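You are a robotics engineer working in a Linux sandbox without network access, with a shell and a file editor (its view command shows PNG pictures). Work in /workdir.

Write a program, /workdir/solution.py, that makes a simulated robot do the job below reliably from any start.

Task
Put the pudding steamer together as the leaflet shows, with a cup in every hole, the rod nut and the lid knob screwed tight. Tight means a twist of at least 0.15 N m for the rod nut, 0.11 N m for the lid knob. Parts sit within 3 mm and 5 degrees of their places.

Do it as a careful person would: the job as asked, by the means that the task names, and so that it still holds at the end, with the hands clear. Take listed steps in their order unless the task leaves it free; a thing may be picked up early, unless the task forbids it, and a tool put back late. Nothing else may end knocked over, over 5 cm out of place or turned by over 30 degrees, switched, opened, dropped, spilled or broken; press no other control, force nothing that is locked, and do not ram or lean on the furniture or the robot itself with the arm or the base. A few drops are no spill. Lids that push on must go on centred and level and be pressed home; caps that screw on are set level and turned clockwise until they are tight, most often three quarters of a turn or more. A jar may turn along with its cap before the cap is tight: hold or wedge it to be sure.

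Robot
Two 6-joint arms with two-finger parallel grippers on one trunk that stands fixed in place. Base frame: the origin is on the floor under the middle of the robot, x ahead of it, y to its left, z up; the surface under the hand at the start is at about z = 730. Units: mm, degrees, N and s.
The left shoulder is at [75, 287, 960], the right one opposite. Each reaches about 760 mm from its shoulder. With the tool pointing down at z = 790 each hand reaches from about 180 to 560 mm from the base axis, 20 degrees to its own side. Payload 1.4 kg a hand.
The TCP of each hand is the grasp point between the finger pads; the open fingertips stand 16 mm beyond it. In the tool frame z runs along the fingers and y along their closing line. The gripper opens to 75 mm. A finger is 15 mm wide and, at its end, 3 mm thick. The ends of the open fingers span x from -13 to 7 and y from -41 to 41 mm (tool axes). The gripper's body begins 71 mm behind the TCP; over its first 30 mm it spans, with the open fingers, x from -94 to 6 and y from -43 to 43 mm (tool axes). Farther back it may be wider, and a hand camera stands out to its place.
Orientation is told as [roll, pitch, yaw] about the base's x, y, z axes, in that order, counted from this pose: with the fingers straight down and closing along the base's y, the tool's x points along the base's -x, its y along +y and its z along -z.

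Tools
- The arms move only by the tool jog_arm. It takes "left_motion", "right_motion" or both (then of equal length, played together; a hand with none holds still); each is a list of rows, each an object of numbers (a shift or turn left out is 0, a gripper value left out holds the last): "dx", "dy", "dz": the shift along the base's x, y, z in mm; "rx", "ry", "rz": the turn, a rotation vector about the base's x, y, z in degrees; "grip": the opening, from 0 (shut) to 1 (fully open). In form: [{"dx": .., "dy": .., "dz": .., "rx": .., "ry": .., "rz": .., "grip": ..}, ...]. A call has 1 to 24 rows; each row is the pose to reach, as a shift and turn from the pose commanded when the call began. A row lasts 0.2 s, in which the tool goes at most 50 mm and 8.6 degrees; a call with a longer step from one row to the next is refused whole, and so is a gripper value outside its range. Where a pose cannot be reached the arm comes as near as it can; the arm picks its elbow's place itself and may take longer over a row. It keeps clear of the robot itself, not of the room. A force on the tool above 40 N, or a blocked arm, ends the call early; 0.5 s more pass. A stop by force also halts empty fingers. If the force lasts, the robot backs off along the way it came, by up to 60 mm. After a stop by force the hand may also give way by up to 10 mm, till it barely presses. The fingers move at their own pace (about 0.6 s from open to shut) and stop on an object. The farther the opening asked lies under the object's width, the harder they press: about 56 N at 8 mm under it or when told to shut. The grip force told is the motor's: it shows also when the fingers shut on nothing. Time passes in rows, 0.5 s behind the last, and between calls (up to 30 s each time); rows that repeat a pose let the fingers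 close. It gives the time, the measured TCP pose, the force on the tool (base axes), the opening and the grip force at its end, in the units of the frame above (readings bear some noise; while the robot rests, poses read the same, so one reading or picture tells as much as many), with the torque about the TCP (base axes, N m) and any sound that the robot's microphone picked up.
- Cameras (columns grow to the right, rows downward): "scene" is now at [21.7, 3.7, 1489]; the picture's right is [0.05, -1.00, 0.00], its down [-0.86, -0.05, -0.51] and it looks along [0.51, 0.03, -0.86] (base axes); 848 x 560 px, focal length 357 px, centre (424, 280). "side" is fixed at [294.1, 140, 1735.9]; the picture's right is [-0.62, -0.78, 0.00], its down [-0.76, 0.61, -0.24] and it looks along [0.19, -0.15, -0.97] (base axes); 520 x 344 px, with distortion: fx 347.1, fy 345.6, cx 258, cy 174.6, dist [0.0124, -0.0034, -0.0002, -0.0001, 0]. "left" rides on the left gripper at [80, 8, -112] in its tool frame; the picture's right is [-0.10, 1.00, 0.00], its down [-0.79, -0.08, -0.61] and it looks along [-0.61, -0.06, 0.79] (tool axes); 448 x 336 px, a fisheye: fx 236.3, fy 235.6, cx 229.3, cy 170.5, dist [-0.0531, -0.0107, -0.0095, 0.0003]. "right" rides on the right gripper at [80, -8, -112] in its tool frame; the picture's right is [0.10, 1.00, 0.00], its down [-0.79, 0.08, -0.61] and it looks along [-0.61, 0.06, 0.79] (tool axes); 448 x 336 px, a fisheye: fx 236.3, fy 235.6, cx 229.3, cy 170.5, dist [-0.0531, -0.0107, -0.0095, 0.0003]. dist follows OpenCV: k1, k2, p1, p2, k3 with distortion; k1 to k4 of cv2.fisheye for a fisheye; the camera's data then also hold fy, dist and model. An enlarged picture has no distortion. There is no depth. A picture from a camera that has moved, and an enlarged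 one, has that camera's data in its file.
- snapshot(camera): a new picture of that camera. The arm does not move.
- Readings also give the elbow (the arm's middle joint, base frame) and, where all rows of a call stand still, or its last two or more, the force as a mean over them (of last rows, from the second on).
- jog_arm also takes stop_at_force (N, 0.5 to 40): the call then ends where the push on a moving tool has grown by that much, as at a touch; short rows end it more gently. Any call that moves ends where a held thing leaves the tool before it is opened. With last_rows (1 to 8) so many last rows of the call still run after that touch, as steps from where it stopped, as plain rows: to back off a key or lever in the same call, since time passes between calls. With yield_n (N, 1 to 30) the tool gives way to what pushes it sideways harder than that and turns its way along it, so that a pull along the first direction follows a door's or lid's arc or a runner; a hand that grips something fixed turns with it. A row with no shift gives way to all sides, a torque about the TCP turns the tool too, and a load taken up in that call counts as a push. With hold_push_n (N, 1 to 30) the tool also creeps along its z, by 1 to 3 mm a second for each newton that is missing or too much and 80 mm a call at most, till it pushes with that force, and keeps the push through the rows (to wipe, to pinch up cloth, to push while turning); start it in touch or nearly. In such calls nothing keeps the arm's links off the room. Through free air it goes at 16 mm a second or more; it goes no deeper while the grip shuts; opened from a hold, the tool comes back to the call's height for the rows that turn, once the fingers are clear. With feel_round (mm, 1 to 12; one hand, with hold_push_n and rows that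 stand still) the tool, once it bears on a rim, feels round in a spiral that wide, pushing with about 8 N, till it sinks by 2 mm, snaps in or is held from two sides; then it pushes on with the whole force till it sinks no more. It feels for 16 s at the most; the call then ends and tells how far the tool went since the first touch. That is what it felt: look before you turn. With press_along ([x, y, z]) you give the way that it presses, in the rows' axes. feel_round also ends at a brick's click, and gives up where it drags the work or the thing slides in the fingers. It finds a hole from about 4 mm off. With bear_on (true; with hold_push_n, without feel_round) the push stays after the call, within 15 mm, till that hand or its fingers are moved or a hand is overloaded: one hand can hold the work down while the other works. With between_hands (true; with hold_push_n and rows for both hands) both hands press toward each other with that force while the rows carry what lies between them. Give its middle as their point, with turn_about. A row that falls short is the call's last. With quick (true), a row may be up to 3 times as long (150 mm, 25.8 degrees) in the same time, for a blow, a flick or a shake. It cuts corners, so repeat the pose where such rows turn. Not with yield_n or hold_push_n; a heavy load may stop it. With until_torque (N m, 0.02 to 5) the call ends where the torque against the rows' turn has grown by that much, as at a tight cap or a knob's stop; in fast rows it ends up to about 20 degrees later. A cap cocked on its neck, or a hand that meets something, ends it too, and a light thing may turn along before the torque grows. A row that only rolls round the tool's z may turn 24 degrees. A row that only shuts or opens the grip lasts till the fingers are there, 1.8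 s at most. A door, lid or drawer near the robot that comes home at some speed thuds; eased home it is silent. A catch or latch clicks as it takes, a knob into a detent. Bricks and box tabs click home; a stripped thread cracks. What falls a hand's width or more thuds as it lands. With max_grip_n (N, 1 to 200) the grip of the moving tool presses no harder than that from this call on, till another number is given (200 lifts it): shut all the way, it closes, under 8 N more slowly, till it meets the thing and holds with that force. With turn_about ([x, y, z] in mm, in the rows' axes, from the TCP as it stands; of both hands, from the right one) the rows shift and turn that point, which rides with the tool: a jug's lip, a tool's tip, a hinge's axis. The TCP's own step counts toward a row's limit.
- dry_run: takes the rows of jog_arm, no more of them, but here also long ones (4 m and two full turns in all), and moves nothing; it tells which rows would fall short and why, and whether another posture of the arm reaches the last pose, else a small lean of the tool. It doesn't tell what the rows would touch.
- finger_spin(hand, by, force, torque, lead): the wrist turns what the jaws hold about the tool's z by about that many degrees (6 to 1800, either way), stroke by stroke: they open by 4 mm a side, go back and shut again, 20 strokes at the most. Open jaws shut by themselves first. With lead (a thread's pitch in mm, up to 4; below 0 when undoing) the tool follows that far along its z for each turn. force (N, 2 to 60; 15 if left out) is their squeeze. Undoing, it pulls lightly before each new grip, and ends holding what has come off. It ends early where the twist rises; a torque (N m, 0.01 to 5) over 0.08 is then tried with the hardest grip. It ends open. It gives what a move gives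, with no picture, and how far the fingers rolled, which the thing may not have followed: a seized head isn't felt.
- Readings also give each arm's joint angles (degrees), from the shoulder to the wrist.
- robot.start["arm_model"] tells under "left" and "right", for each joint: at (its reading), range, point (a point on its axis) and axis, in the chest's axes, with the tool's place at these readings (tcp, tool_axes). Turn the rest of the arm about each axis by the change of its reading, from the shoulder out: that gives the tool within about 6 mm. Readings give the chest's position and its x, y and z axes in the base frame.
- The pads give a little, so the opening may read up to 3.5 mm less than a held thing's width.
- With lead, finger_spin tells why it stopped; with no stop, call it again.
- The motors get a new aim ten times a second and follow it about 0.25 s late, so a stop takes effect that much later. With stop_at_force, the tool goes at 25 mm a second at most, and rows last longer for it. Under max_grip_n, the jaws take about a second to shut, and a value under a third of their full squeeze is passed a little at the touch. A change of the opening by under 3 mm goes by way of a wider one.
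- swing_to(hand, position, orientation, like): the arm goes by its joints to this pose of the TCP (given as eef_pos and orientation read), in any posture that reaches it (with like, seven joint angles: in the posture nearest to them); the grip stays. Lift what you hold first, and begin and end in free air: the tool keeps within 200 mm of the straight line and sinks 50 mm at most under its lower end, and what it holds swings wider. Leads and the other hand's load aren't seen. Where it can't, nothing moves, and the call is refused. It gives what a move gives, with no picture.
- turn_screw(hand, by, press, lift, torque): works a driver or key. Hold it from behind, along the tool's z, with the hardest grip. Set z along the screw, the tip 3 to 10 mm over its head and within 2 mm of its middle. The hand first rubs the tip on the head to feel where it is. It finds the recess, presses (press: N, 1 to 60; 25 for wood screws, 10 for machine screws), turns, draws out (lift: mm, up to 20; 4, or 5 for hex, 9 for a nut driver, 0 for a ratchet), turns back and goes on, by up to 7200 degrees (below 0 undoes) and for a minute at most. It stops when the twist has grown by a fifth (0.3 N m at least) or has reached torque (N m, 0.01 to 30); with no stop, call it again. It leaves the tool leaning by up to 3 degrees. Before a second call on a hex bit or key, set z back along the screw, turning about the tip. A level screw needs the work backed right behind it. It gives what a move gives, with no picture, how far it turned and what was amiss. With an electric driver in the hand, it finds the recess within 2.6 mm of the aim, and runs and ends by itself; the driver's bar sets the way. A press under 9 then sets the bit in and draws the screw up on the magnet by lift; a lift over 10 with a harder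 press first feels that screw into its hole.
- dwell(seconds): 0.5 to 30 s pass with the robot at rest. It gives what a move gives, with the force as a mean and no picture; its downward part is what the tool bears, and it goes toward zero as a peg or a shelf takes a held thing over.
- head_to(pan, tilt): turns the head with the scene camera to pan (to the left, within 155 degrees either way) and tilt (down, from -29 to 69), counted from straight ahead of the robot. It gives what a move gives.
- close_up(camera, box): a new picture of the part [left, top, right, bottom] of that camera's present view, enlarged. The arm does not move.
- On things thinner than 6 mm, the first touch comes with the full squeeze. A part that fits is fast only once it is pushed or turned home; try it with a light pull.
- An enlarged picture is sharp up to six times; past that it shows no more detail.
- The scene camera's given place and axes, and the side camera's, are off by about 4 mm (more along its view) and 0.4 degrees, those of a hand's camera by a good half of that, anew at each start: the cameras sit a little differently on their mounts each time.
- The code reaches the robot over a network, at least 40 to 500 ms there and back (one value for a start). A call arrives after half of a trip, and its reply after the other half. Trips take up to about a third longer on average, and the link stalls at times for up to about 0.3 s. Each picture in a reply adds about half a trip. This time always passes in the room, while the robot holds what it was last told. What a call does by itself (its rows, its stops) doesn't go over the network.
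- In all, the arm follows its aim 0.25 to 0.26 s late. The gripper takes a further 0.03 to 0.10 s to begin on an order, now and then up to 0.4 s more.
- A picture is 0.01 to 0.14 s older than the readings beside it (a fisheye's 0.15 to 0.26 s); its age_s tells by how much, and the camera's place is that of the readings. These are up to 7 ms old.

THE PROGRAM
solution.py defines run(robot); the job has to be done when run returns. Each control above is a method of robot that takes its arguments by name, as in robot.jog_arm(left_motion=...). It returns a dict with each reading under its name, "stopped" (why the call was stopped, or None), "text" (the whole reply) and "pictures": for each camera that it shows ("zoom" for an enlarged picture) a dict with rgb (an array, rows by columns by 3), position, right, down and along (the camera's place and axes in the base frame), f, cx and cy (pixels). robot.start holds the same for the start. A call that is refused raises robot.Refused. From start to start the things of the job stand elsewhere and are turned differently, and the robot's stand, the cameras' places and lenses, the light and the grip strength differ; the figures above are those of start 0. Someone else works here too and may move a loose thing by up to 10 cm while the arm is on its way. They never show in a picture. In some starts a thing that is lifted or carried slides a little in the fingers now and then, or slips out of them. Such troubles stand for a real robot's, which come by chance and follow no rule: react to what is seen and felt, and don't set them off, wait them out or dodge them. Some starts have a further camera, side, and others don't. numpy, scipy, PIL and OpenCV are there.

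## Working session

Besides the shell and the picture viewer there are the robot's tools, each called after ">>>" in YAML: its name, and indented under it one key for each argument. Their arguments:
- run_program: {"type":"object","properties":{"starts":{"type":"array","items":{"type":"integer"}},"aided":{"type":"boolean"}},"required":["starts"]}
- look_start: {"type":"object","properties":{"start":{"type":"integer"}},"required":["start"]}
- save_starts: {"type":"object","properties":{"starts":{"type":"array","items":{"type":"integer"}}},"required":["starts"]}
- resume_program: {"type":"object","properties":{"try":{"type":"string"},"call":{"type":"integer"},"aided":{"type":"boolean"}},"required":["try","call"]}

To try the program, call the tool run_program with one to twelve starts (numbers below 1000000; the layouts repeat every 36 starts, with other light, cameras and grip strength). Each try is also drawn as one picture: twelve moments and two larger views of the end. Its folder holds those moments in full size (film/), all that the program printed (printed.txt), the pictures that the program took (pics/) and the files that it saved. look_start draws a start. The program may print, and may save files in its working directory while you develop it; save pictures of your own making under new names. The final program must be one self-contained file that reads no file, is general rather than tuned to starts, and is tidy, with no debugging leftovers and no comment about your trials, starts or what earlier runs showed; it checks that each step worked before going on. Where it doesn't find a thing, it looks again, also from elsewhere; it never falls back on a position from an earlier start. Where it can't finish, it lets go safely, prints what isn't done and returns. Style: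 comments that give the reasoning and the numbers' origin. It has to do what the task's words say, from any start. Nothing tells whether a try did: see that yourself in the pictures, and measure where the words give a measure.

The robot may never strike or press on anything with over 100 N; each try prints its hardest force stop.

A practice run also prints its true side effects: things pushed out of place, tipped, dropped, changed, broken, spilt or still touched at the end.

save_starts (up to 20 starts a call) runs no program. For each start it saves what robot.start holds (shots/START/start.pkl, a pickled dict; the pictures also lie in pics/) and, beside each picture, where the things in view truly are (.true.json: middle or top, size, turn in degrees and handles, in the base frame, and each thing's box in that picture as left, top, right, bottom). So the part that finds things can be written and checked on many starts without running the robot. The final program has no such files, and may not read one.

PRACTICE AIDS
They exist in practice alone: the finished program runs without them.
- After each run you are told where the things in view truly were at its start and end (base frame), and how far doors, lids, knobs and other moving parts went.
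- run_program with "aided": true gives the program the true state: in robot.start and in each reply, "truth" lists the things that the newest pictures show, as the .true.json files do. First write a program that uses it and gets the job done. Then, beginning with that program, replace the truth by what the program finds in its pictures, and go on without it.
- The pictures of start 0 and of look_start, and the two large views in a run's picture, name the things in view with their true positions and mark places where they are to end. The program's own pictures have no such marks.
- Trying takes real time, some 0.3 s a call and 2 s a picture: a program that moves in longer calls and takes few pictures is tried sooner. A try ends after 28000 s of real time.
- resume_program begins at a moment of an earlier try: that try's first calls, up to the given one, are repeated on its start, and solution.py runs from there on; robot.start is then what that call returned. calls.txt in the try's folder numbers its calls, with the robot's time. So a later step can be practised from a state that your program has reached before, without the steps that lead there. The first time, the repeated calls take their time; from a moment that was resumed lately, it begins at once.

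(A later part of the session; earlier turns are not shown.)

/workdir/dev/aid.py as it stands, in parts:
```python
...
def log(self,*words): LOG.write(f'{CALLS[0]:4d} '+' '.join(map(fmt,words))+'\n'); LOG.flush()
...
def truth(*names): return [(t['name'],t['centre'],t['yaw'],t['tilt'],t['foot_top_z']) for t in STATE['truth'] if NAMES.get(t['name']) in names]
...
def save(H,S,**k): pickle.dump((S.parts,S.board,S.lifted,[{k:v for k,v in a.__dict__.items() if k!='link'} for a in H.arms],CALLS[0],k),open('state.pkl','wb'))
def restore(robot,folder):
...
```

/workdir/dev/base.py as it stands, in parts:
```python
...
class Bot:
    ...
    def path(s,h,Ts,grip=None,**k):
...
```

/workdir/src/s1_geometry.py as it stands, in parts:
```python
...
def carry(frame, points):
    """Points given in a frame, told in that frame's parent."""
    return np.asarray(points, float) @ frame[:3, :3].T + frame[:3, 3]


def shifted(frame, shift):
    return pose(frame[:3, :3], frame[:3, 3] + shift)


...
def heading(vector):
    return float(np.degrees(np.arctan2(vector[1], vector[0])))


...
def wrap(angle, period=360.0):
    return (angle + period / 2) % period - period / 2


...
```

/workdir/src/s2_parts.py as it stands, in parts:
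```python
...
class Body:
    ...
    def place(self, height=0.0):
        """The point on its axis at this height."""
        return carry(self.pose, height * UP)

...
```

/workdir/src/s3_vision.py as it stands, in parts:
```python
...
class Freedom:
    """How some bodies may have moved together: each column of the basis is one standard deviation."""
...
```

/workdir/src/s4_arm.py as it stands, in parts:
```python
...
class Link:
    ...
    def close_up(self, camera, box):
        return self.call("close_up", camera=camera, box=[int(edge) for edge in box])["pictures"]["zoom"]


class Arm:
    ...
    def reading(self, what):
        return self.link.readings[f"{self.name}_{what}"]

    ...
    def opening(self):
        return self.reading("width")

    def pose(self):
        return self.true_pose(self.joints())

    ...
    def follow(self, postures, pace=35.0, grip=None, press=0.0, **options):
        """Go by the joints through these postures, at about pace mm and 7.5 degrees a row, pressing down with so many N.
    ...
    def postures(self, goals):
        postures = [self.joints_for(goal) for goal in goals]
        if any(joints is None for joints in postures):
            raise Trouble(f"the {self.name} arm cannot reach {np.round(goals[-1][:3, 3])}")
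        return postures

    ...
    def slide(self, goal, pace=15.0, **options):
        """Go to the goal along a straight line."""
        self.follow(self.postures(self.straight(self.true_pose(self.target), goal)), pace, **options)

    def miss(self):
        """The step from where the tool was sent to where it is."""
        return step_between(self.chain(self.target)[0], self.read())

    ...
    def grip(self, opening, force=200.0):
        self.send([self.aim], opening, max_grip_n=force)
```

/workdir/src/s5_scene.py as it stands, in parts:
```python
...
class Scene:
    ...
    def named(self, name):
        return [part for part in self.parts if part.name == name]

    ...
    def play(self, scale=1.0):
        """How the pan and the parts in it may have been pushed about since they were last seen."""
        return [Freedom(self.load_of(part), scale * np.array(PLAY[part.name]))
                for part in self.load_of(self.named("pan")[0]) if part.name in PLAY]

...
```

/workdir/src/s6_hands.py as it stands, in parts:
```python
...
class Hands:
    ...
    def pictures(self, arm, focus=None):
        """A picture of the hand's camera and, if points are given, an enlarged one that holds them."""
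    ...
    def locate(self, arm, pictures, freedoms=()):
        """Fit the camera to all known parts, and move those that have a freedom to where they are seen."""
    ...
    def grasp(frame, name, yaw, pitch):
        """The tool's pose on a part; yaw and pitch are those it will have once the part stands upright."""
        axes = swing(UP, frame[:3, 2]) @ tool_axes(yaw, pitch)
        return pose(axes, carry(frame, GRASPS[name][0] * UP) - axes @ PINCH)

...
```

>>> resume_program:
  try: "018_start10"
  call: 552
  aided: true

```text
start 10: the program ran to its end; ended at 1071 s after 115 calls; force stops 0; side effects: none; picture: runs/019_start10/film.png
truly, at the start (base frame, mm): steamer pan middle [490.0, -120.0, 765.0], turned -90.0 degrees; footed tier middle [323.0, -110.0, 788.0], turned -90.0 degrees; spacer tube middle [322.0, -235.0, 762.0], turned 59.0 degrees; flat tier middle [490.0, -342.0, 750.0], turned -90.0 degrees; pudding cup middle [282.0, 163.0, 758.0], turned 90.0 degrees; pudding cup middle [282.0, 82.0, 758.0], turned 90.0 degrees; pudding cup middle [282.0, 1.0, 758.0], turned 90.0 degrees; pudding cup middle [344.0, 159.0, 758.0], turned -85.0 degrees; pudding cup middle [373.0, 90.0, 758.0], turned -179.0 degrees; pudding cup middle [363.0, 1.0, 758.0], turned 90.0 degrees; domed lid middle [501.0, 83.0, 791.0], turned -97.0 degrees; rod nut middle [217.0, -326.0, 742.0], turned 79.0 degrees; lid knob middle [225.0, -219.0, 744.0], turned -11.0 degrees; steamer board middle [415.0, -120.0, 741.0], turned -90.0 degrees; green t-shirt middle [386.0, 340.0, 760.0], its own corners (two of the hem, then the upper outer ends) [[407.0, 385.0, 736.0], [373.0, 333.0, 761.0], [475.0, 429.0, 736.0], [303.0, 370.0, 735.0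]], the middle of its top edge [483.0, 260.0, 737.0], 20% lying open; folded maroon t-shirt middle [435.0, -573.0, 761.0], turned -89.0 degrees
truly, at the end (base frame, mm): steamer pan middle [488.0, -121.0, 765.0], turned -94.0 degrees; footed tier middle [487.0, -118.0, 791.0], turned 164.0 degrees; flat tier middle [487.0, -118.0, 818.0], turned 161.0 degrees; pudding cup middle [461.0, -89.0, 809.0], turned -53.0 degrees; pudding cup middle [457.0, -89.0, 766.0], turned -41.0 degrees; pudding cup middle [477.0, -159.0, 766.0], turned -51.0 degrees; pudding cup middle [526.0, -111.0, 809.0], turned 161.0 degrees; pudding cup middle [474.0, -158.0, 809.0], turned 67.0 degrees; pudding cup middle [527.0, -107.0, 766.0], turned 1.0 degrees; domed lid middle [501.0, 83.0, 791.0], turned -97.0 degrees; rod nut middle [487.0, -118.0, 836.0], turned 101.0 degrees; lid knob middle [225.0, -219.0, 744.0], turned -11.0 degrees; steamer board middle [415.0, -120.0, 741.0], turned -90.0 degrees; leaflet middle [762.0, -65.0, 863.0], turned -92.0 degrees; green t-shirt middle [386.0, 340.0, 760.0], its own corners (two of the hem, then the upper outer ends) [[407.0, 385.0, 736.0], [373.0, 333.0, 761.0], [475.0, 429.0, 736.0], [303.0, 370.0, 735.0]], the middle of its top edge [483.0, 260.0, 737.0], 20% lying open; wash tray middle [512.0, 340.0, 755.0], turned -90.0 degrees
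```

```bash
cd /workdir; cut -c1-420 runs/019_start10/log.txt; sed -n 8,14p runs/019_start10/texts.txt
```

```text
 554 grip miss [0.3 0.8 0.5 0.1 0.1 0.0] F [-0.6 -1.1 -0.9] T [4.0 -7.0 1.0] 24.10 yaw -289.97
 555 press miss [-0.6 0.2 -1.6 -0.1 0.3 -0.0] F [1.0 0.3 14.0] T [1.0 3.0 1.0] 24.10 yaw -290.03
 556 a60 miss [-0.2 -1.0 -1.7 -0.4 0.1 0.0] F [1.1 0.1 13.7] T [3.0 4.0 1.0] 24.10 yaw 60.00
 557 a50 miss [-0.3 -1.2 -1.8 -0.6 -0.0 -0.1] F [1.0 0.6 14.2] T [-2.0 7.0 1.0] 24.10 yaw 49.93
 558 a40 miss [-0.4 -1.7 -1.9 -0.7 0.1 -0.1] F [-0.6 -0.9 13.7] T [2.0 7.0 5.0] 24.10 yaw 39.92
 559 a30 miss [-0.5 -1.7 -1.9 -0.7 -0.0 0.4] F [1.5 0.4 12.4] T [13.0 4.0 6.0] 24.10 yaw 30.35
 560 a20 miss [-0.5 -1.9 -2.1 -0.6 0.2 0.3] F [-0.5 -0.2 11.5] T [5.0 -1.0 2.0] 24.10 yaw 20.34
 561 a10 miss [-0.6 -2.0 -2.1 -0.5 0.0 0.1] F [0.1 -0.4 13.6] T [0.0 5.0 3.0] 24.10 yaw 10.09
 562 a0 miss [-0.8 -2.0 -2.4 -0.8 0.0 0.3] F [0.1 0.2 12.3] T [10.0 2.0 -1.0] 24.10 yaw 0.29
 563 a-10 miss [-0.8 -2.0 -2.5 -1.0 0.2 0.2] F [0.7 0.4 13.0] T [10.0 6.0 4.0] 24.10 yaw -9.78
 564 a-20 miss [-0.8 -2.0 -2.6 -0.8 0.3 0.7] F [-1.1 0.0 12.7] T [8.0 -4.0 8.0] 24.10 yaw -19.29
 565 a-30 miss [-0.7 -2.0 -3.5 -0.9 0.4 0.9] F [1.3 0.1 11.6] T [8.0 -1.0 8.0] 24.10 yaw -29.14
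 566 a-40 miss [-1.4 -1.4 -4.2 -0.8 1.0 -0.1] F [0.7 0.7 12.8] T [4.0 -3.0 -3.0] 23.40 yaw -40.08
 567 a-50 miss [-1.1 -1.6 -4.7 -1.1 0.9 1.1] F [-1.0 -1.6 11.6] T [12.0 -1.0 11.0] 23.40 yaw -48.96
 568 a-60 miss [-2.0 -0.9 -4.7 -0.8 1.0 1.5] F [0.2 -0.2 13.5] T [3.0 -4.0 12.0] 23.40 yaw -58.55
 569 a-70 miss [-2.1 0.6 -4.7 -0.5 1.1 1.6] F [0.4 0.5 13.9] T [6.0 -4.0 12.0] 23.40 yaw -68.44
 569 [('steamer pan', [488.0, -122.0, 765.0], -91.0, 0, [742.0, 788.0]), ('footed tier', [488.0, -119.0, 791.0], -138.0, 0, [745.0, 838.0]), ('flat tier', [488.0, -119.0, 818.0], -135.0, 0, [810.0, 827.0]), ('rod nut', [488.0, -119.0, 836.0], 171.0, 0, [827.0, 845.0])]
 570 relaxed miss [-1.5 1.6 -2.4 -0.3 1.0 0.1] F [-1.2 0.2 -2.7] T [4.0 -4.0 2.0] 23.40 yaw -68.29
 575 001_locate right cam [0.2 -0.2 0.1 0.0 -0.0 0.0] boar:36:0.97 pan:65:0.66 foot:31:0.90 flat:134:0.40 cup:102:0.20 cup:58:0.16 cup:124:0.19 nut:136:0.85
 575 seen 0 [0.8 1.6 2.4] -22.91 -30.72 gap 1.19 [('steamer pan', [488.0, -122.0, 765.0], -91.0, 0, [742.0, 788.0]), ('footed tier', [488.0, -120.0, 791.0], -138.0, 0, [745.0, 838.0]), ('flat tier', [488.0, -119.0, 818.0], -135.0, 0, [810.0, 827.0]), ('rod nut', [488.0, -120.0, 836.0], 171.0, 0, [827.0, 845.0])]
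 577 grip miss [0.4 -0.1 1.7 0.2 -0.1 -0.1] F [0.7 -0.3 1.7] T [0.0 5.0 -2.0] 23.40 yaw -290.08
 578 press miss [-0.3 -0.6 -0.6 -0.1 0.3 0.0] F [-0.8 -1.0 14.7] T [5.0 -3.0 1.0] 23.40 yaw -289.99
 579 a60 miss [0.2 -2.2 -2.2 -0.9 0.2 1.0] F [0.1 -0.3 12.5] T [1.0 3.0 14.0] 23.80 yaw 61.02
 580 a50 miss [-0.1 -2.6 -3.9 -1.1 0.1 0.7] F [0.7 0.1 12.3] T [0.0 11.0 5.0] 24.10 yaw 50.74
 581 a40 miss [-0.6 -2.6 -4.6 -0.9 0.2 -0.2] F [1.1 0.2 12.9] T [3.0 14.0 -3.0] 23.40 yaw 39.82
 582 a30 miss [-1.9 -2.7 -5.0 -1.0 0.5 1.1] F [2.0 0.1 12.7] T [1.0 0.0 15.0] 23.40 yaw 31.10
 583 a20 miss [-3.5 -3.0 -5.3 -1.2 0.7 1.3] F [-1.3 -1.0 11.0] T [5.0 -8.0 11.0] 23.40 yaw 21.33
 584 a10 miss [-3.5 -2.0 -5.1 -1.2 0.9 1.3] F [-1.4 -0.4 10.9] T [4.0 -9.0 12.0] 23.40 yaw 11.27
 585 a0 miss [-3.6 -1.7 -5.0 -0.9 1.1 1.5] F [0.1 -0.2 13.1] T [-5.0 -4.0 10.0] 23.40 yaw 1.46
 586 a-10 miss [-3.7 -1.9 -4.8 -0.8 0.9 1.4] F [2.4 -0.2 13.1] T [-1.0 6.0 15.0] 23.40 yaw -8.62
 587 a-20 miss [-4.6 -1.0 -5.3 -0.9 1.4 1.3] F [-1.1 0.0 10.8] T [16.0 -9.0 18.0] 23.40 yaw -18.69
 588 a-30 miss [-4.1 -0.5 -5.0 -0.8 1.4 1.3] F [1.1 0.6 11.9] T [0.0 6.0 11.0] 23.40 yaw -28.74
 589 a-40 miss [-3.6 -0.1 -5.3 -0.7 1.3 1.3] F [0.4 -0.5 13.6] T [11.0 4.0 10.0] 23.40 yaw -38.67
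 590 a-50 miss [-3.8 0.2 -5.2 -0.6 1.5 1.2] F [-0.2 0.0 10.3] T [11.0 -25.0 21.0] 23.40 yaw -48.82
 591 a-60 miss [-3.0 0.4 -5.4 -0.6 1.2 1.4] F [-0.7 -0.8 11.6] T [9.0 -3.0 16.0] 23.40 yaw -58.63
 592 a-70 miss [-2.7 0.8 -5.6 -0.7 1.4 1.1] F [-1.0 0.0 11.8] T [10.0 -26.0 12.0] 23.40 yaw -68.88
 592 [('steamer pan', [488.0, -122.0, 765.0], -92.0, 0, [742.0, 788.0]), ('footed tier', [488.0, -119.0, 791.0], 120.0, 0, [745.0, 838.0]), ('flat tier', [488.0, -119.0, 818.0], 121.0, 0, [810.0, 827.0]), ('rod nut', [488.0, -119.0, 836.0], 64.0, 0, [827.0, 845.0])]
 593 relaxed miss [-2.1 1.3 -3.3 -0.2 1.0 0.1] F [0.8 -0.1 -0.2] T [-11.0 3.0 -2.0] 23.40 yaw -68.77
 598 002_locate right cam [0.2 -0.1 -0.5 0.0 0.0 0.0] boar:36:1.00 pan:59:0.68 foot:30:0.90 flat:138:0.80 cup:106:0.75 cup:65:0.88 cup:126:0.69 nut:134:0.84
 598 seen 1 [-0.8 2.9 2.4] -24.37 -29.51 gap 0.95 [('steamer pan', [488.0, -122.0, 765.0], -92.0, 0, [742.0, 788.0]), ('footed tier', [488.0, -119.0, 791.0], 120.0, 0, [745.0, 838.0]), ('flat tier', [488.0, -119.0, 818.0], 121.0, 0, [810.0, 827.0]), ('rod nut', [488.0, -119.0, 836.0], 64.0, 0, [827.0, 845.0])]
 600 grip miss [0.9 0.9 3.4 0.2 -0.3 -0.1] F [0.1 -0.5 0.6] T [0.0 9.0 3.0] 23.80 yaw -290.13
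 601 press miss [0.3 -0.1 -0.9 0.1 -0.2 0.1] F [0.8 0.2 16.5] T [-4.0 1.0 4.0] 23.80 yaw -289.91
 602 a60 miss [0.1 -2.2 -1.0 -0.4 -0.2 1.2] F [1.0 0.7 13.6] T [1.0 6.0 11.0] 23.80 yaw 61.16
 603 a50 miss [-1.3 -3.9 -1.1 -0.9 0.0 1.0] F [-0.8 -0.8 13.7] T [3.0 2.0 15.0] 23.80 yaw 51.05
 604 a40 miss [-1.8 -3.4 -1.4 -1.0 0.4 1.3] F [-0.1 -0.2 13.3] T [2.0 -3.0 13.0] 23.80 yaw 41.25
 605 a30 miss [-2.2 -3.0 -3.1 -1.1 0.5 0.9] F [0.9 -0.6 9.9] T [3.0 10.0 12.0] 24.10 yaw 30.90
 606 a20 miss [-3.1 -3.9 -3.9 -1.1 0.9 0.6] F [0.8 0.4 12.4] T [10.0 4.0 6.0] 23.40 yaw 20.56
 607 a10 miss [-3.4 -4.0 -4.2 -1.3 1.0 1.0] F [-1.9 -0.5 11.6] T [6.0 -10.0 9.0] 23.40 yaw 10.96
 608 a0 miss [-3.4 -4.3 -4.3 -1.3 0.9 1.5] F [-0.8 -0.1 12.4] T [7.0 2.0 16.0] 23.40 yaw 1.47
 609 a-10 miss [-3.3 -4.1 -4.4 -1.3 0.8 1.2] F [-1.2 -0.5 13.4] T [6.0 4.0 19.0] 23.40 yaw -8.80
 610 a-20 miss [-3.3 -3.7 -4.4 -1.2 1.1 1.3] F [0.1 -1.7 11.4] T [7.0 2.0 11.0] 23.40 yaw -18.75
 611 a-30 miss [-3.8 -2.4 -4.0 -1.1 1.1 1.5] F [3.0 0.4 12.5] T [7.0 14.0 27.0] 23.40 yaw -28.50
 612 a-40 miss [-3.4 -3.6 -4.2 -1.0 1.1 1.5] F [-1.2 0.0 10.6] T [17.0 -10.0 16.0] 23.40 yaw -38.53
 613 a-50 miss [-3.3 -3.3 -4.3 -1.1 1.2 1.2] F [-0.8 -0.9 11.9] T [6.0 -4.0 13.0] 23.40 yaw -48.78
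 614 a-60 miss [-2.6 -1.7 -4.6 -1.0 1.0 1.3] F [-1.2 -1.5 12.4] T [5.0 -8.0 15.0] 23.40 yaw -58.68
 615 a-70 miss [-1.6 -1.5 -4.8 -0.8 0.8 1.5] F [-0.1 -0.7 13.9] T [4.0 3.0 11.0] 23.40 yaw -68.55
 615 [('steamer pan', [488.0, -122.0, 765.0], -92.0, 0, [742.0, 788.0]), ('footed tier', [487.0, -119.0, 791.0], 15.0, 0, [745.0, 838.0]), ('flat tier', [487.0, -119.0, 818.0], 15.0, 0, [810.0, 827.0]), ('rod nut', [487.0, -119.0, 836.0], -43.0, 0, [827.0, 845.0])]
 616 relaxed miss [-0.9 -0.2 -2.4 -0.6 0.8 0.0] F [-1.6 0.2 -0.2] T [4.0 -3.0 -1.0] 23.40 yaw -68.51
 621 003_locate right cam [0.3 -0.0 0.1 0.0 0.1 -0.0] boar:38:0.97 pan:59:0.64 foot:31:0.81 flat:146:0.75 cup:105:0.84 cup:76:0.82 cup:120:0.72 nut:136:0.82
 621 seen 2 [-1.3 3.2 2.4] -19.75 -15.51 gap 0.20 [('steamer pan', [488.0, -122.0, 765.0], -92.0, 0, [742.0, 788.0]), ('footed tier', [487.0, -119.0, 791.0], 15.0, 0, [745.0, 838.0]), ('flat tier', [487.0, -119.0, 818.0], 14.0, 0, [810.0, 827.0]), ('rod nut', [487.0, -119.0, 836.0], -44.0, 0, [827.0, 845.0])]
 623 grip miss [1.3 0.7 2.3 0.1 -0.0 -0.2] F [-0.7 -0.6 -1.1] T [1.0 -3.0 0.0] 23.80 yaw -290.19
 624 press miss [1.0 -0.7 -1.1 -0.1 -0.1 0.2] F [1.5 1.0 14.8] T [-3.0 12.0 6.0] 23.80 yaw -289.82
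 625 a60 miss [0.8 -1.9 -2.8 -0.5 -0.2 1.3] F [0.7 0.3 13.9] T [-4.0 12.0 11.0] 24.10 yaw 61.35
 626 a50 miss [0.2 -3.0 -3.3 -0.8 0.2 1.1] F [0.3 -0.2 12.1] T [-1.0 18.0 14.0] 24.10 yaw 51.07
 627 a40 miss [-0.7 -2.9 -3.6 -0.8 0.3 0.2] F [0.8 -0.6 11.3] T [2.0 2.0 2.0] 23.40 yaw 40.24
 628 a30 miss [-1.6 -3.5 -4.1 -0.9 0.6 1.2] F [0.2 0.5 12.9] T [7.0 -3.0 14.0] 23.40 yaw 31.22
 629 a20 miss [-3.4 -3.4 -3.8 -1.3 0.7 1.1] F [-0.8 -0.4 12.5] T [11.0 -3.0 13.0] 23.40 yaw 21.11
 630 a10 miss [-3.5 -3.6 -3.5 -1.3 0.8 1.3] F [3.5 0.5 12.4] T [1.0 15.0 15.0] 23.40 yaw 11.34
 631 a0 miss [-3.9 -4.0 -4.0 -1.4 1.0 1.4] F [-0.4 -0.7 11.2] T [3.0 -5.0 16.0] 23.40 yaw 1.37
 632 a-10 miss [-3.7 -3.4 -4.0 -1.2 1.0 1.4] F [-0.3 -0.8 11.8] T [8.0 0.0 17.0] 23.40 yaw -8.58
 633 a-20 miss [-3.8 -3.4 -4.1 -1.2 0.9 1.7] F [1.1 0.4 12.2] T [13.0 3.0 15.0] 23.40 yaw -18.35
 634 a-30 miss [-3.9 -2.8 -4.3 -1.0 1.1 1.3] F [-1.7 -0.3 13.0] T [10.0 -11.0 14.0] 23.40 yaw -28.68
 635 a-40 miss [-3.2 -2.7 -4.5 -1.1 1.0 1.4] F [0.4 -1.0 12.2] T [5.0 -2.0 14.0] 23.40 yaw -38.63
 636 a-50 miss [-3.3 -2.6 -4.6 -1.0 1.1 1.5] F [0.2 -0.4 12.1] T [0.0 -7.0 12.0] 23.40 yaw -48.47
 637 a-60 miss [-2.4 -1.9 -5.1 -1.2 1.3 1.1] F [-3.0 -1.2 11.8] T [16.0 -32.0 23.0] 23.40 yaw -58.92
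 638 a-70 miss [-2.3 -1.3 -4.7 -1.0 0.9 1.4] F [-1.1 0.2 12.2] T [4.0 -5.0 12.0] 23.40 yaw -68.58
 638 [('steamer pan', [488.0, -121.0, 765.0], -93.0, 0, [742.0, 788.0]), ('footed tier', [486.0, -119.0, 791.0], -90.0, 0, [745.0, 838.0]), ('flat tier', [486.0, -119.0, 818.0], -92.0, 0, [810.0, 827.0]), ('rod nut', [486.0, -119.0, 836.0], -152.0, 0, [827.0, 845.0])]
 639 relaxed miss [0.3 -0.7 -1.7 -0.6 1.0 0.1] F [1.0 0.1 -2.7] T [-2.0 4.0 3.0] 23.40 yaw -68.53
 644 004_locate right cam [-0.1 -0.0 0.1 0.0 -0.0 0.0] boar:36:1.00 pan:58:0.66 foot:31:0.87 flat:155:0.83 cup:108:0.80 cup:49:0.82 cup:101:0.78 nut:134:0.84
 644 seen 3 [0.3 1.8 2.4] -17.91 -2.51 gap 0.32 [('steamer pan', [488.0, -121.0, 765.0], -93.0, 0, [742.0, 788.0]), ('footed tier', [488.0, -120.0, 791.0], -91.0, 0, [745.0, 838.0]), ('flat tier', [488.0, -119.0, 818.0], -92.0, 0, [810.0, 827.0]), ('rod nut', [488.0, -120.0, 836.0], -152.0, 0, [827.0, 845.0])]
 646 grip miss [0.8 0.8 2.2 0.3 0.1 -0.0] F [0.6 0.4 0.1] T [-4.0 -2.0 -1.0] 23.40 yaw -290.02
 647 press miss [0.1 -0.1 -0.5 -0.0 0.3 0.1] F [-1.0 0.6 14.8] T [-6.0 2.0 4.0] 23.40 yaw -289.87
 648 a60 miss [-0.1 -1.1 -1.8 -0.5 -0.1 1.0] F [1.7 0.1 13.9] T [-7.0 9.0 12.0] 23.80 yaw 60.99
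 649 a50 miss [-0.2 -1.6 -3.1 -0.8 0.0 1.2] F [0.5 0.4 12.2] T [1.0 10.0 11.0] 24.10 yaw 51.16
 650 a40 miss [-1.0 -2.8 -3.1 -0.7 0.2 0.5] F [-0.3 0.0 12.8] T [1.0 1.0 2.0] 23.40 yaw 40.45
 651 a30 miss [-1.6 -2.7 -3.4 -1.0 0.3 0.9] F [0.0 0.3 12.0] T [5.0 -1.0 12.0] 23.40 yaw 30.86
 652 a20 miss [-2.1 -2.3 -3.3 -1.2 0.5 1.1] F [-0.4 0.4 11.5] T [3.0 -6.0 14.0] 23.40 yaw 21.11
 653 a10 miss [-2.7 -3.2 -3.5 -1.1 0.4 1.3] F [1.5 -0.1 14.0] T [4.0 4.0 17.0] 23.40 yaw 11.34
 654 a0 miss [-3.4 -2.6 -3.4 -1.0 0.7 1.5] F [-0.3 -0.3 11.9] T [5.0 -1.0 17.0] 23.40 yaw 1.50
 655 a-10 miss [-4.1 -2.3 -3.5 -1.0 1.0 1.5] F [-1.7 -0.7 11.6] T [2.0 -8.0 21.0] 23.40 yaw -8.55
 656 a-20 miss [-3.6 -1.8 -3.3 -0.8 1.1 1.3] F [1.5 0.2 13.2] T [7.0 4.0 22.0] 23.40 yaw -18.68
 657 a-30 miss [-4.8 -1.5 -3.7 -0.8 1.3 1.4] F [0.0 0.2 11.2] T [16.0 -2.0 11.0] 23.40 yaw -28.64
 658 a-40 miss [-4.1 -1.0 -3.8 -0.8 1.4 1.7] F [-1.5 -0.9 11.7] T [12.0 -3.0 16.0] 23.40 yaw -38.29
 659 a-50 miss [-4.1 -0.8 -3.9 -0.6 1.5 1.5] F [-0.2 -0.4 12.8] T [8.0 -3.0 20.0] 23.40 yaw -48.52
 660 a-60 miss [-3.1 -0.3 -4.0 -0.8 1.5 1.4] F [-1.5 -0.4 11.7] T [17.0 -23.0 15.0] 23.40 yaw -58.58
 661 a-70 miss [-2.7 0.1 -3.9 -0.7 1.4 1.4] F [-1.8 -0.7 12.6] T [24.0 -20.0 21.0] 23.40 yaw -68.58
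 661 [('steamer pan', [488.0, -121.0, 765.0], -94.0, 0, [742.0, 788.0]), ('footed tier', [487.0, -118.0, 791.0], 164.0, 0, [745.0, 838.0]), ('flat tier', [487.0, -118.0, 818.0], 161.0, 0, [810.0, 827.0]), ('rod nut', [487.0, -118.0, 836.0], 101.0, 0, [827.0, 845.0])]
 662 relaxed miss [-1.8 1.0 -1.7 -0.5 1.3 0.1] F [0.3 0.4 -1.7] T [0.0 -3.0 -1.0] 23.40 yaw -68.43
 667 005_locate right cam [0.4 0.0 -0.2 -0.0 0.1 0.0] boar:36:1.00 pan:59:0.78 foot:31:0.77 flat:166:0.69 cup:107:0.82 cup:42:0.67 cup:95:0.66 nut:138:0.59
 667 seen 4 [-1.3 2.4 2.4] -15.07 11.31 gap 0.84 [('steamer pan', [488.0, -121.0, 765.0], -94.0, 0, [742.0, 788.0]), ('footed tier', [487.0, -118.0, 791.0], 164.0, 0, [745.0, 838.0]), ('flat tier', [487.0, -118.0, 818.0], 161.0, 0, [810.0, 827.0]), ('rod nut', [487.0, -118.0, 836.0], 101.0, 0, [827.0, 845.0])]
--- 560 right joints allow a turn about the tool's z of: [140.0, -100.0]
--- 561 right joints allow a turn about the tool's z of: [130.0, -110.0]
--- 562 right joints allow a turn about the tool's z of: [120.0, -120.0]
--- 563 right joints allow a turn about the tool's z of: [110.0, -130.0]
--- 564 right joints allow a turn about the tool's z of: [100.0, -140.0]
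--- 565 right joints allow a turn about the tool's z of: [90.0, -150.0]
--- 566 right joints allow a turn about the tool's z of: [80.0, -160.0]
```

```bash
cd /workdir; cat > solution.py <<'E'
import sys; sys.path.insert(0,'/workdir/dev')
from aid import *
def run(robot):
    L,S,H,k=restore(robot,'018_start10'); arm=H.arms[1]
    pan,foot,tube,flat,nut,lid,knob=(S.named(n)[0] for n in ('pan','footed tier','tube','flat tier','nut','lid','knob'))
    out=heading(foot.place()-arm.shoulder)
    goal=lambda a,h=0: shifted(H.grasp(nut.pose,'nut',out+a,12),h*UP)
    def state(t): log(H,t,'miss',arm.miss(),'F',np.array(arm.reading('force')),'Tz',arm.reading('torque')[2],arm.opening(),arm.reading('gripper_force'),[(x[0][:3],x[2]) for x in truth('nut','flat tier','footed tier','pan')])
    def seen(s):
        pics=H.pictures(arm,carry(nut.pose,nut.shape.edges[::3,PLACE])*1.0); f=H.locate(arm,pics,S.play(2)+[Freedom([nut],[0,0,1,0,0,0])])
        log(H,'seen',s,foot.place()-pan.place(),heading(foot.pose[:3,0]),heading(flat.pose[:3,0]),'gap',nut.place()[2]-flat.place(16)[2],truth('nut'))
    for s,(P,last) in enumerate(((10,-70),(20,10),(28,10),(34,10))):
        arm.slide(goal(70,1),grip=0,max_grip_n=200); arm.grip(0,200); state('grip')
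        arm.slide(goal(70,1),press=P); state('press')
        for a in np.arange(60,last-1,-10):
            try: why=arm.follow(arm.postures([goal(a,1)]),press=P)
            except Trouble as e: log(H,'trouble',e); break
            state(f'a{a:.0f}')
            if abs(arm.reading('torque')[2])>0.5: break
        if s==2: Image.fromarray(L.close_up('right',[150,120,310,280])['rgb']).save('z.png')
        a=wrap(heading(arm.pose()[:3,1])-90-out)
        arm.follow(arm.postures([goal(a,1)])); state('relaxed')
        arm.grip(37); arm.follow(arm.postures([goal(b,3) for b in np.linspace(a,70,15)]+[goal(70)])); seen(s)
    save(H,S)
E
```

```text
(no output)
```

>>> resume_program:
  try: "018_start10"
  call: 552
  aided: true

```text
start 10: the program ran to its end; ended at 996 s after 66 calls; force stops 0; side effects: none; picture: runs/020_start10/film.png
truly, at the start (base frame, mm): steamer pan middle [490.0, -120.0, 765.0], turned -90.0 degrees; footed tier middle [323.0, -110.0, 788.0], turned -90.0 degrees; spacer tube middle [322.0, -235.0, 762.0], turned 59.0 degrees; flat tier middle [490.0, -342.0, 750.0], turned -90.0 degrees; pudding cup middle [282.0, 163.0, 758.0], turned 90.0 degrees; pudding cup middle [282.0, 82.0, 758.0], turned 90.0 degrees; pudding cup middle [282.0, 1.0, 758.0], turned 90.0 degrees; pudding cup middle [344.0, 159.0, 758.0], turned -85.0 degrees; pudding cup middle [373.0, 90.0, 758.0], turned -179.0 degrees; pudding cup middle [363.0, 1.0, 758.0], turned 90.0 degrees; domed lid middle [501.0, 83.0, 791.0], turned -97.0 degrees; rod nut middle [217.0, -326.0, 742.0], turned 79.0 degrees; lid knob middle [225.0, -219.0, 744.0], turned -11.0 degrees; steamer board middle [415.0, -120.0, 741.0], turned -90.0 degrees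; green t-shirt middle [386.0, 340.0, 760.0], its own corners (two of the hem, then the upper outer ends) [[407.0, 385.0, 736.0], [373.0, 333.0, 761.0], [475.0, 429.0, 736.0], [303.0, 370.0, 735.0]], the middle of its top edge [483.0, 260.0, 737.0], 20% lying open; folded maroon t-shirt middle [435.0, -573.0, 761.0], turned -89.0 degrees
truly, at the end (base frame, mm): steamer pan middle [488.0, -122.0, 765.0], turned -93.0 degrees; footed tier middle [487.0, -124.0, 791.0], turned 74.0 degrees; flat tier middle [487.0, -125.0, 818.0], turned 72.0 degrees; pudding cup middle [516.0, -97.0, 809.0], turned -141.0 degrees; pudding cup middle [517.0, -96.0, 766.0], turned -132.0 degrees; pudding cup middle [447.0, -114.0, 766.0], turned -141.0 degrees; pudding cup middle [494.0, -163.0, 809.0], turned 72.0 degrees; pudding cup middle [447.0, -112.0, 809.0], turned -22.0 degrees; pudding cup middle [497.0, -164.0, 766.0], turned -89.0 degrees; domed lid middle [501.0, 83.0, 791.0], turned -97.0 degrees; rod nut middle [487.0, -124.0, 836.0], turned 3.0 degrees; lid knob middle [225.0, -219.0, 744.0], turned -11.0 degrees; steamer board middle [415.0, -120.0, 741.0], turned -90.0 degrees; leaflet middle [762.0, -65.0, 863.0], turned -92.0 degrees; green t-shirt middle [386.0, 340.0, 760.0], its own corners (two of the hem, then the upper outer ends) [[407.0, 385.0, 736.0], [373.0, 333.0, 761.0], [475.0, 429.0, 736.0], [303.0, 370.0, 735.0]], the middle of its top edge [483.0, 260.0, 737.0], 20% lying open; wash tray middle [512.0, 340.0, 755.0], turned -90.0 degrees
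```

```bash
cd /workdir; cut -c1-220 runs/020_start10/log.txt
```

```text
 554 grip miss [0.9 0.2 0.1 -0.0 0.3 -0.0] F [-0.4 -1.3 -0.1] Tz -0.05 23.80 55.90 [('ste', -91.0), ('foo', -120.0), ('fla', -116.0), ('rod', -71.0)]
 555 press miss [-0.2 -0.1 -1.5 -0.3 0.4 -0.0] F [1.7 -0.1 11.0] Tz 0.01 23.80 55.30 [('ste', -91.0), ('foo', -120.0), ('fla', -116.0), ('rod', -71.0)]
 556 a60 miss [-0.4 -0.6 -1.6 -0.4 0.3 0.1] F [0.8 0.4 7.5] Tz 0.02 23.80 54.90 [('ste', -91.0), ('foo', -120.0), ('fla', -116.0), ('rod', -81.0)]
 557 a50 miss [-0.5 -1.2 -1.6 -0.4 0.2 0.1] F [0.2 1.0 7.1] Tz -0.02 23.80 55.20 [('ste', -91.0), ('foo', -120.0), ('fla', -116.0), ('rod', -91.0)]
 558 a40 miss [-0.4 -1.6 -1.3 -0.4 0.2 0.1] F [1.2 0.2 7.5] Tz 0.02 23.80 54.70 [('ste', -91.0), ('foo', -120.0), ('fla', -116.0), ('rod', -101.0)]
 559 a30 miss [-0.9 -1.5 -1.7 -0.6 0.3 0.2] F [-0.3 0.1 7.3] Tz 0.04 23.80 55.10 [('ste', -91.0), ('foo', -120.0), ('fla', -116.0), ('rod', -111.0)]
 560 a20 miss [-0.8 -1.8 -1.6 -0.5 0.3 0.3] F [-1.3 0.2 7.1] Tz 0.01 23.80 55.20 [('ste', -91.0), ('foo', -120.0), ('fla', -116.0), ('rod', -121.0)]
 561 a10 miss [-0.9 -1.4 -1.3 -0.6 0.2 -0.0] F [1.3 0.4 9.4] Tz 0.03 23.80 55.00 [('ste', -91.0), ('foo', -120.0), ('fla', -116.0), ('rod', -131.0)]
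 562 a0 miss [-1.1 -1.5 -1.7 -0.5 0.3 -0.0] F [0.9 0.3 8.2] Tz -0.01 23.80 54.60 [('ste', -91.0), ('foo', -120.0), ('fla', -116.0), ('rod', -141.0)]
 563 a-10 miss [-1.0 -1.5 -1.7 -0.6 0.4 0.4] F [-0.9 -0.6 6.7] Tz 0.00 23.80 54.60 [('ste', -91.0), ('foo', -120.0), ('fla', -117.0), ('rod', -151.0)]
 564 a-20 miss [-1.1 -1.6 -2.0 -0.5 0.4 0.5] F [-0.7 0.2 6.9] Tz 0.07 23.80 55.50 [('ste', -91.0), ('foo', -120.0), ('fla', -117.0), ('rod', -160.0)]
 565 a-30 miss [-0.8 -0.3 -1.9 -0.5 0.4 0.8] F [-1.7 0.8 6.8] Tz 0.06 23.80 54.70 [('ste', -91.0), ('foo', -125.0), ('fla', -122.0), ('rod', -170.0)]
 566 a-40 miss [-0.9 -0.0 -1.9 -0.4 0.4 0.7] F [-1.0 0.2 7.8] Tz 0.08 23.80 55.30 [('ste', -91.0), ('foo', -133.0), ('fla', -130.0), ('rod', 180.0)]
 567 a-50 miss [-1.0 -0.2 -2.1 -0.4 0.5 1.1] F [-3.6 -1.5 7.1] Tz 0.12 23.80 54.80 [('ste', -91.0), ('foo', -142.0), ('fla', -139.0), ('rod', 170.0)]
 568 a-60 miss [-1.2 1.4 -1.8 -0.1 0.6 1.3] F [-0.4 0.2 9.9] Tz 0.09 23.80 55.50 [('ste', -91.0), ('foo', -151.0), ('fla', -149.0), ('rod', 160.0)]
 569 a-70 miss [-1.6 1.6 -1.8 -0.2 0.8 1.0] F [-1.7 -0.6 7.7] Tz 0.09 23.80 55.20 [('ste', -91.0), ('foo', -161.0), ('fla', -159.0), ('rod', 150.0)]
 570 relaxed miss [-1.1 2.3 -0.1 -0.1 0.7 0.2] F [-0.3 0.4 2.0] Tz -0.01 23.80 55.00 [('ste', -91.0), ('foo', -161.0), ('fla', -159.0), ('rod', 150.0)]
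 575 001_locate right cam [0.3 -0.1 -0.4 -0.0 -0.0 0.0] boar:36:0.97 pan:65:0.72 foot:34:0.85 flat:129:0.41 cup:117:0.12 cup:68:0.15 cup:120:0.12 nut:136:0.83
 575 seen 0 [0.4 3.2 2.4] -23.18 -31.25 gap -0.03 [('rod nut', [488.0, -119.0, 836.0], 150.0, 0, [827.0, 845.0])]
 577 grip miss [0.4 -0.0 0.8 0.4 0.0 -0.1] F [-1.3 -0.2 -0.1] Tz 0.01 23.80 54.50 [('ste', -91.0), ('foo', -161.0), ('fla', -158.0), ('rod', 150.0)]
 578 press miss [-0.7 -1.1 -2.1 0.1 0.3 -0.1] F [-3.7 -1.4 17.4] Tz 0.00 23.80 54.50 [('ste', -91.0), ('foo', -161.0), ('fla', -158.0), ('rod', 150.0)]
 579 a60 miss [-0.8 -2.1 -2.1 -0.5 0.4 1.6] F [-0.8 -0.5 18.7] Tz 0.22 23.80 55.00 [('ste', -91.0), ('foo', -161.0), ('fla', -159.0), ('rod', 143.0)]
 580 a50 miss [-1.3 -2.9 -2.0 -0.8 0.2 1.6] F [0.9 -0.9 18.9] Tz 0.23 23.80 55.00 [('ste', -91.0), ('foo', -170.0), ('fla', -168.0), ('rod', 134.0)]
 581 a40 miss [-3.4 -3.2 -1.8 -1.0 0.5 1.6] F [-0.3 0.3 18.3] Tz 0.20 23.80 54.60 [('ste', -91.0), ('foo', -179.0), ('fla', -177.0), ('rod', 124.0)]
 582 a30 miss [-4.1 -3.2 -1.8 -1.3 0.7 2.0] F [0.0 -1.9 17.5] Tz 0.26 23.80 55.40 [('ste', -91.0), ('foo', 172.0), ('fla', 174.0), ('rod', 115.0)]
 583 a20 miss [-4.6 -5.0 -1.8 -1.4 0.8 1.8] F [0.5 -0.7 18.8] Tz 0.17 23.80 54.90 [('ste', -91.0), ('foo', 163.0), ('fla', 164.0), ('rod', 105.0)]
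 584 a10 miss [-4.5 -6.8 -1.9 -1.4 0.9 1.8] F [0.2 -1.1 19.0] Tz 0.25 23.80 54.60 [('ste', -91.0), ('foo', 154.0), ('fla', 155.0), ('rod', 95.0)]
 585 relaxed miss [-4.0 -3.5 1.4 -1.0 0.6 0.1] F [0.0 -0.2 1.3] Tz 0.08 23.80 55.00 [('ste', -91.0), ('foo', 154.0), ('fla', 155.0), ('rod', 95.0)]
 589 002_locate right cam [0.3 0.0 0.1 -0.0 0.0 -0.0] boar:38:0.97 pan:42:0.88 foot:21:0.86 flat:155:0.43 cup:99:0.20 cup:83:0.06 cup:124:0.12 nut:136:0.82
 589 seen 1 [-2.2 -1.7 2.4] -20.88 -23.52 gap 0.38 [('rod nut', [486.0, -124.0, 836.0], 95.0, 0, [827.0, 845.0])]
 591 grip miss [2.4 3.7 2.7 0.7 -0.7 -0.3] F [1.2 0.3 1.2] Tz -0.04 22.80 55.10 [('ste', -91.0), ('foo', 154.0), ('fla', 155.0), ('rod', 95.0)]
 592 press miss [0.4 1.7 -3.2 0.4 -0.0 0.2] F [-1.6 -0.1 24.8] Tz 0.05 22.80 55.10 [('ste', -91.0), ('foo', 154.0), ('fla', 155.0), ('rod', 95.0)]
 593 a60 miss [0.7 0.4 -3.5 -0.1 -0.2 2.8] F [1.2 1.6 26.2] Tz 0.38 22.80 55.20 [('ste', -92.0), ('foo', 152.0), ('fla', 152.0), ('rod', 89.0)]
 594 a50 miss [0.1 0.4 -3.6 -0.6 -0.5 3.0] F [2.0 1.1 26.0] Tz 0.38 22.80 54.40 [('ste', -92.0), ('foo', 143.0), ('fla', 144.0), ('rod', 79.0)]
 595 a40 miss [1.1 0.0 -3.6 -0.7 -0.7 3.0] F [2.5 0.8 25.9] Tz 0.45 22.80 55.10 [('ste', -92.0), ('foo', 137.0), ('fla', 138.0), ('rod', 70.0)]
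 596 a30 miss [1.1 -0.4 -3.7 -0.8 -0.7 3.1] F [1.7 1.7 26.1] Tz 0.33 22.80 54.30 [('ste', -92.0), ('foo', 128.0), ('fla', 128.0), ('rod', 61.0)]
 597 a20 miss [1.3 -0.8 -3.9 -1.0 -0.8 3.1] F [1.3 0.5 24.6] Tz 0.39 22.80 54.90 [('ste', -92.0), ('foo', 119.0), ('fla', 118.0), ('rod', 51.0)]
 598 a10 miss [1.2 -1.2 -3.9 -1.1 -0.6 3.0] F [1.2 1.1 26.0] Tz 0.34 22.80 55.00 [('ste', -92.0), ('foo', 110.0), ('fla', 109.0), ('rod', 41.0)]
 600 relaxed miss [4.4 1.8 2.3 -0.0 -1.2 0.1] F [2.6 1.6 -0.2] Tz -0.03 22.80 55.00 [('ste', -92.0), ('foo', 109.0), ('fla', 109.0), ('rod', 41.0)]
 604 003_locate right cam [0.3 -0.1 0.1 -0.1 0.0 0.1] boar:36:0.97 pan:52:0.81 foot:17:0.71 flat:146:0.38 cup:106:0.22 cup:66:0.23 cup:122:0.23 nut:136:0.84
 604 seen 2 [-1.2 -2.6 2.4] -23.18 -29.39 gap 0.62 [('rod nut', [486.0, -124.0, 836.0], 41.0, 0, [827.0, 845.0])]
 606 grip miss [-0.2 -0.2 -0.3 0.0 0.1 -0.1] F [-0.1 -0.9 0.7] Tz 0.04 23.80 55.20 [('ste', -92.0), ('foo', 110.0), ('fla', 109.0), ('rod', 41.0)]
 607 press miss [-3.9 -2.8 -10.9 -0.8 1.6 -0.1] F [-0.5 0.3 30.7] Tz -0.04 23.80 54.70 [('ste', -92.0), ('foo', 110.0), ('fla', 109.0), ('rod', 41.0)]
 608 a60 miss [-4.4 -3.2 -12.4 -1.6 1.2 1.6] F [1.0 1.0 29.2] Tz 0.15 23.40 55.20 [('ste', -92.0), ('foo', 109.0), ('fla', 109.0), ('rod', 41.0)]
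 609 a50 miss [-5.0 -4.1 -13.0 -1.7 1.3 2.7] F [0.1 0.5 28.1] Tz 0.27 23.10 55.10 [('ste', -92.0), ('foo', 109.0), ('fla', 108.0), ('rod', 40.0)]
 610 a40 miss [-4.2 -3.9 -12.4 -1.7 0.8 3.3] F [2.9 1.0 30.0] Tz 0.47 23.10 55.00 [('ste', -93.0), ('foo', 102.0), ('fla', 101.0), ('rod', 33.0)]
 611 a30 miss [-4.3 -4.2 -12.7 -1.8 0.8 3.4] F [1.5 1.1 28.3] Tz 0.39 23.10 55.00 [('ste', -93.0), ('foo', 93.0), ('fla', 92.0), ('rod', 23.0)]
 612 a20 miss [-4.8 -4.4 -13.1 -1.9 1.1 3.3] F [0.0 -0.2 28.2] Tz 0.38 23.10 55.20 [('ste', -93.0), ('foo', 84.0), ('fla', 82.0), ('rod', 13.0)]
 613 a10 miss [-5.2 -4.1 -13.0 -1.7 1.2 3.1] F [1.5 -0.1 28.5] Tz 0.40 23.10 54.90 [('ste', -93.0), ('foo', 74.0), ('fla', 73.0), ('rod', 3.0)]
 614 relaxed miss [-0.3 -0.9 -2.6 -0.3 -0.0 0.2] F [-1.0 1.5 -1.3] Tz -0.01 23.10 55.50 [('ste', -93.0), ('foo', 74.0), ('fla', 72.0), ('rod', 3.0)]
 618 004_locate right cam [0.2 -0.4 0.4 0.1 -0.0 0.0] boar:36:1.00 pan:55:0.78 foot:18:0.83 flat:146:0.35 cup:119:0.13 cup:69:0.09 cup:120:0.16 nut:136:0.81
 618 seen 3 [-0.4 -2.2 2.4] -23.14 -34.15 gap 0.39 [('rod nut', [487.0, -124.0, 836.0], 3.0, 0, [827.0, 845.0])]
```

```bash
cd /workdir; cat dev/t4.py; ls runs/010_start16; cat runs/010_start16/solution.py; cat dev/mont.py
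```

```text
from lib import *
import glob
# calibrate the scene camera on the known parts, then look at every part
def scene_cam(D):
    tr=load(D+'scene.pkl')['truth']; parts=truth_parts(tr); good=[p for p in parts if p.tilt<2 and p.name not in('lid','board')]
    pics=[Picture(load(f)) for f in glob.glob(D+'z_*.pkl')]; cam=Body(pics[0].pose)
    f=Fit(pics,cam,good,[Freedom([cam],[4,4,6,.4,.4,.4])],[p for p in parts if p.name=='lid']).search().refine()
    e=step_between(cam.pose,f.pose_of(cam)); cam.pose=f.pose_of(cam)
    return cam,parts,e
if __name__=='__main__':
  B=load('bundle.pkl'); data=[]
  for D in sorted(glob.glob('../runs/009*/')+glob.glob('../runs/010*/')):
    cam,parts,e=scene_cam(D); print(D[-8:],e); data.append(([Picture(load(D+'z_lid.pkl'))],cam,[p for p in parts if p.name=='lid'][0],[]))
  parts,views=B[1]; lid=Body([T for k,T in parts if k=='lid'][0],'lid')
  for fs,cam in views:
    if 'lid' in fs[0]: data.append(([Picture(load(f)) for f in fs if 'z0' not in f],Body(cam),lid,[]))
  S=SHAPES['lid']; dome=np.array(DOME,float)
  for it in range(6):
    nrm=unit(np.array([[dz,-dr] for dr,dz in np.r_[dome[1:2]-dome[:1],dome[2:]-dome[:-2],dome[-1:]-dome[-2:-1]]])); gaps=[[] for _ in dome]
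    for pics,cam,lid,_ in data:
        f=Fit(pics,cam,[lid],[Freedom([lid],[1e-3]*3+[0]*3)]); f.draw()
        for v in f.views:
            gap,st=f.match(v,np.full(len(v['pixels']),8. if it<3 else 4.)); G=np.einsum('ni,nij->nj',v['normal'],v['motion'])*1e3; L=carry(inverse(lid.pose),v['edges'][:,PLACE]); out=unit(L*[1,1,0])@lid.pose[:3,:3].T
            for g,s,Gi,l,o in zip(gap,st,G,L,out):
                k=np.argmin(abs(dome[:,1]-l[2]))
                if abs(dome[k,1]-l[2])>.01: k=1
                if s>3: gaps[k].append(g/(Gi@(o*nrm[k,0]+UP*nrm[k,1])))
    d=np.array([np.median(g) if len(g)>5 else 0 for g in gaps]); dome+=d[:,None]*nrm
    print([len(g) for g in gaps],d,dome.round(1).tolist())
    SHAPES['lid']=Shape(list(dome)+[(3,98),(0,98)],[ring(*dome[0],'foot',0,.4)],[(dome[0],dome[1],0,.4)],dome=dome)
    for _,_,lid,_ in data: lid.shape=SHAPES['lid']
  ims=[]
  for pics,cam,lid,_ in data:
    f=Fit(pics,cam,[lid],[Freedom([lid],[3,3,0,0,0,0])]).search().refine(); print(step_between(lid.pose,f.pose_of(lid))[:2],round(f.support(lid),2),end='; ')
    ims.append(overlay(f,0,.85,440,1.3))
  sheet(ims,4)
calls.txt
film
film.png
pics
printed.txt
scene.pkl
scene.png
solution.py
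tile0.pkl
tile0.png
tile1.pkl
tile1.png
tile2.pkl
tile2.png
tile3.pkl
tile3.png
z_cup1.pkl
z_cup1.png
z_cup2.pkl
z_cup2.png
z_flat.pkl
z_flat.png
z_footed.pkl
z_footed.png
z_knob.pkl
z_knob.png
z_lid.pkl
z_lid.png
z_nut.pkl
z_nut.png
z_pan.pkl
z_pan.png
z_t-shirt.pkl
z_t-shirt.png
z_tube.pkl
z_tube.png
import sys; sys.path.insert(0,'/workdir/dev')
from base import *
def run(robot):
    b=Bot(robot)
    for h,s in (('left',1),('right',-1)): goto(b,h,pose(DOWN,[230,430*s,1000]))
    b.call('head_to',pan=0,tilt=55)
    r=b.call('snapshot',camera='scene'); p=keep(b,r,'scene'); truth=r['truth']
    uv=proj(p,[[x,y,z] for x in (200,760) for y in (-520,480) for z in (730,800)]); lo=uv.min(0); hi=uv.max(0)
    c=(lo+hi)/2
    for k,(i,j) in enumerate([(-1,-1),(0,-1),(-1,0),(0,0)]):
        x0=int(c[0]+i*280); y0=int(c[1]+j*185*0.7)
        keep(b,b.call('close_up',camera='scene',box=[x0,y0,x0+280,y0+185]),f'tile{k}')
    n=0
    for t in truth:
        if t['name'].startswith('folded') or 'board' in t['name']: continue
        if t['name']=='pudding cup' and t['tilt']==0 and n>=1 and t['foot_top_z'][0]>740: continue
        if t['name']=='pudding cup': n+=1
        u,v=proj(p,t['centre']); keep(b,b.call('close_up',camera='scene',box=[int(u)-70,int(v)-46,int(u)+70,int(v)+46]),'z_'+t['name'].split()[0 if 'tier' in t['name'] else -1]+(str(n) if 'cup' in t['name'] else ''))
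    pan=[t for t in truth if t['name']=='steamer pan'][0]['centre']
    if abs(pan[0]-621)<2 and abs(pan[1]+61)<2:
        c=np.array([621-35,-61+35,770.]); yaw=np.degrees(np.arctan2(c[1]-300,c[0]-60)); R=tool(yaw,35)
        b.path('left',[b.cmd['left']]*3,grip=0.2)
        goto(b,'left',pose(R,c+[0,0,80])); b.line('left',pose(R,c+[0,0,5]),step=10)
        b.line('left',pose(R,c+[-15,95,5]),step=8); print(b.err('left'),b.r['left_force'])
        b.line('left',pose(R,c+[0,75,90]),step=10)
        goto(b,'left',pose(DOWN,[230,430,1000])); b.call('snapshot',camera='scene')
import sys
from PIL import Image, ImageDraw
def mont(files,cols,scale=1.0,out='/tmp/m.png',crop=None):
    ims=[Image.open(f).convert('RGB') for f in files]
    if crop: ims=[i.crop(crop) for i in ims]
    w=int(max(i.width for i in ims)*scale);h=int(max(i.height for i in ims)*scale)
    W=Image.new('RGB',(cols*w,-(-len(ims)//cols)*h))
    for k,(i,f) in enumerate(zip(ims,files)):
        i=i.resize((int(i.width*scale),int(i.height*scale)),Image.LANCZOS); ImageDraw.Draw(i).text((3,3),f.split('/')[-1][:-4],fill=(255,255,0))
        W.paste(i,((k%cols)*w,(k//cols)*h))
    W.save(out)
if __name__=='__main__': mont(sys.argv[3:],int(sys.argv[1]),float(sys.argv[2]))
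```

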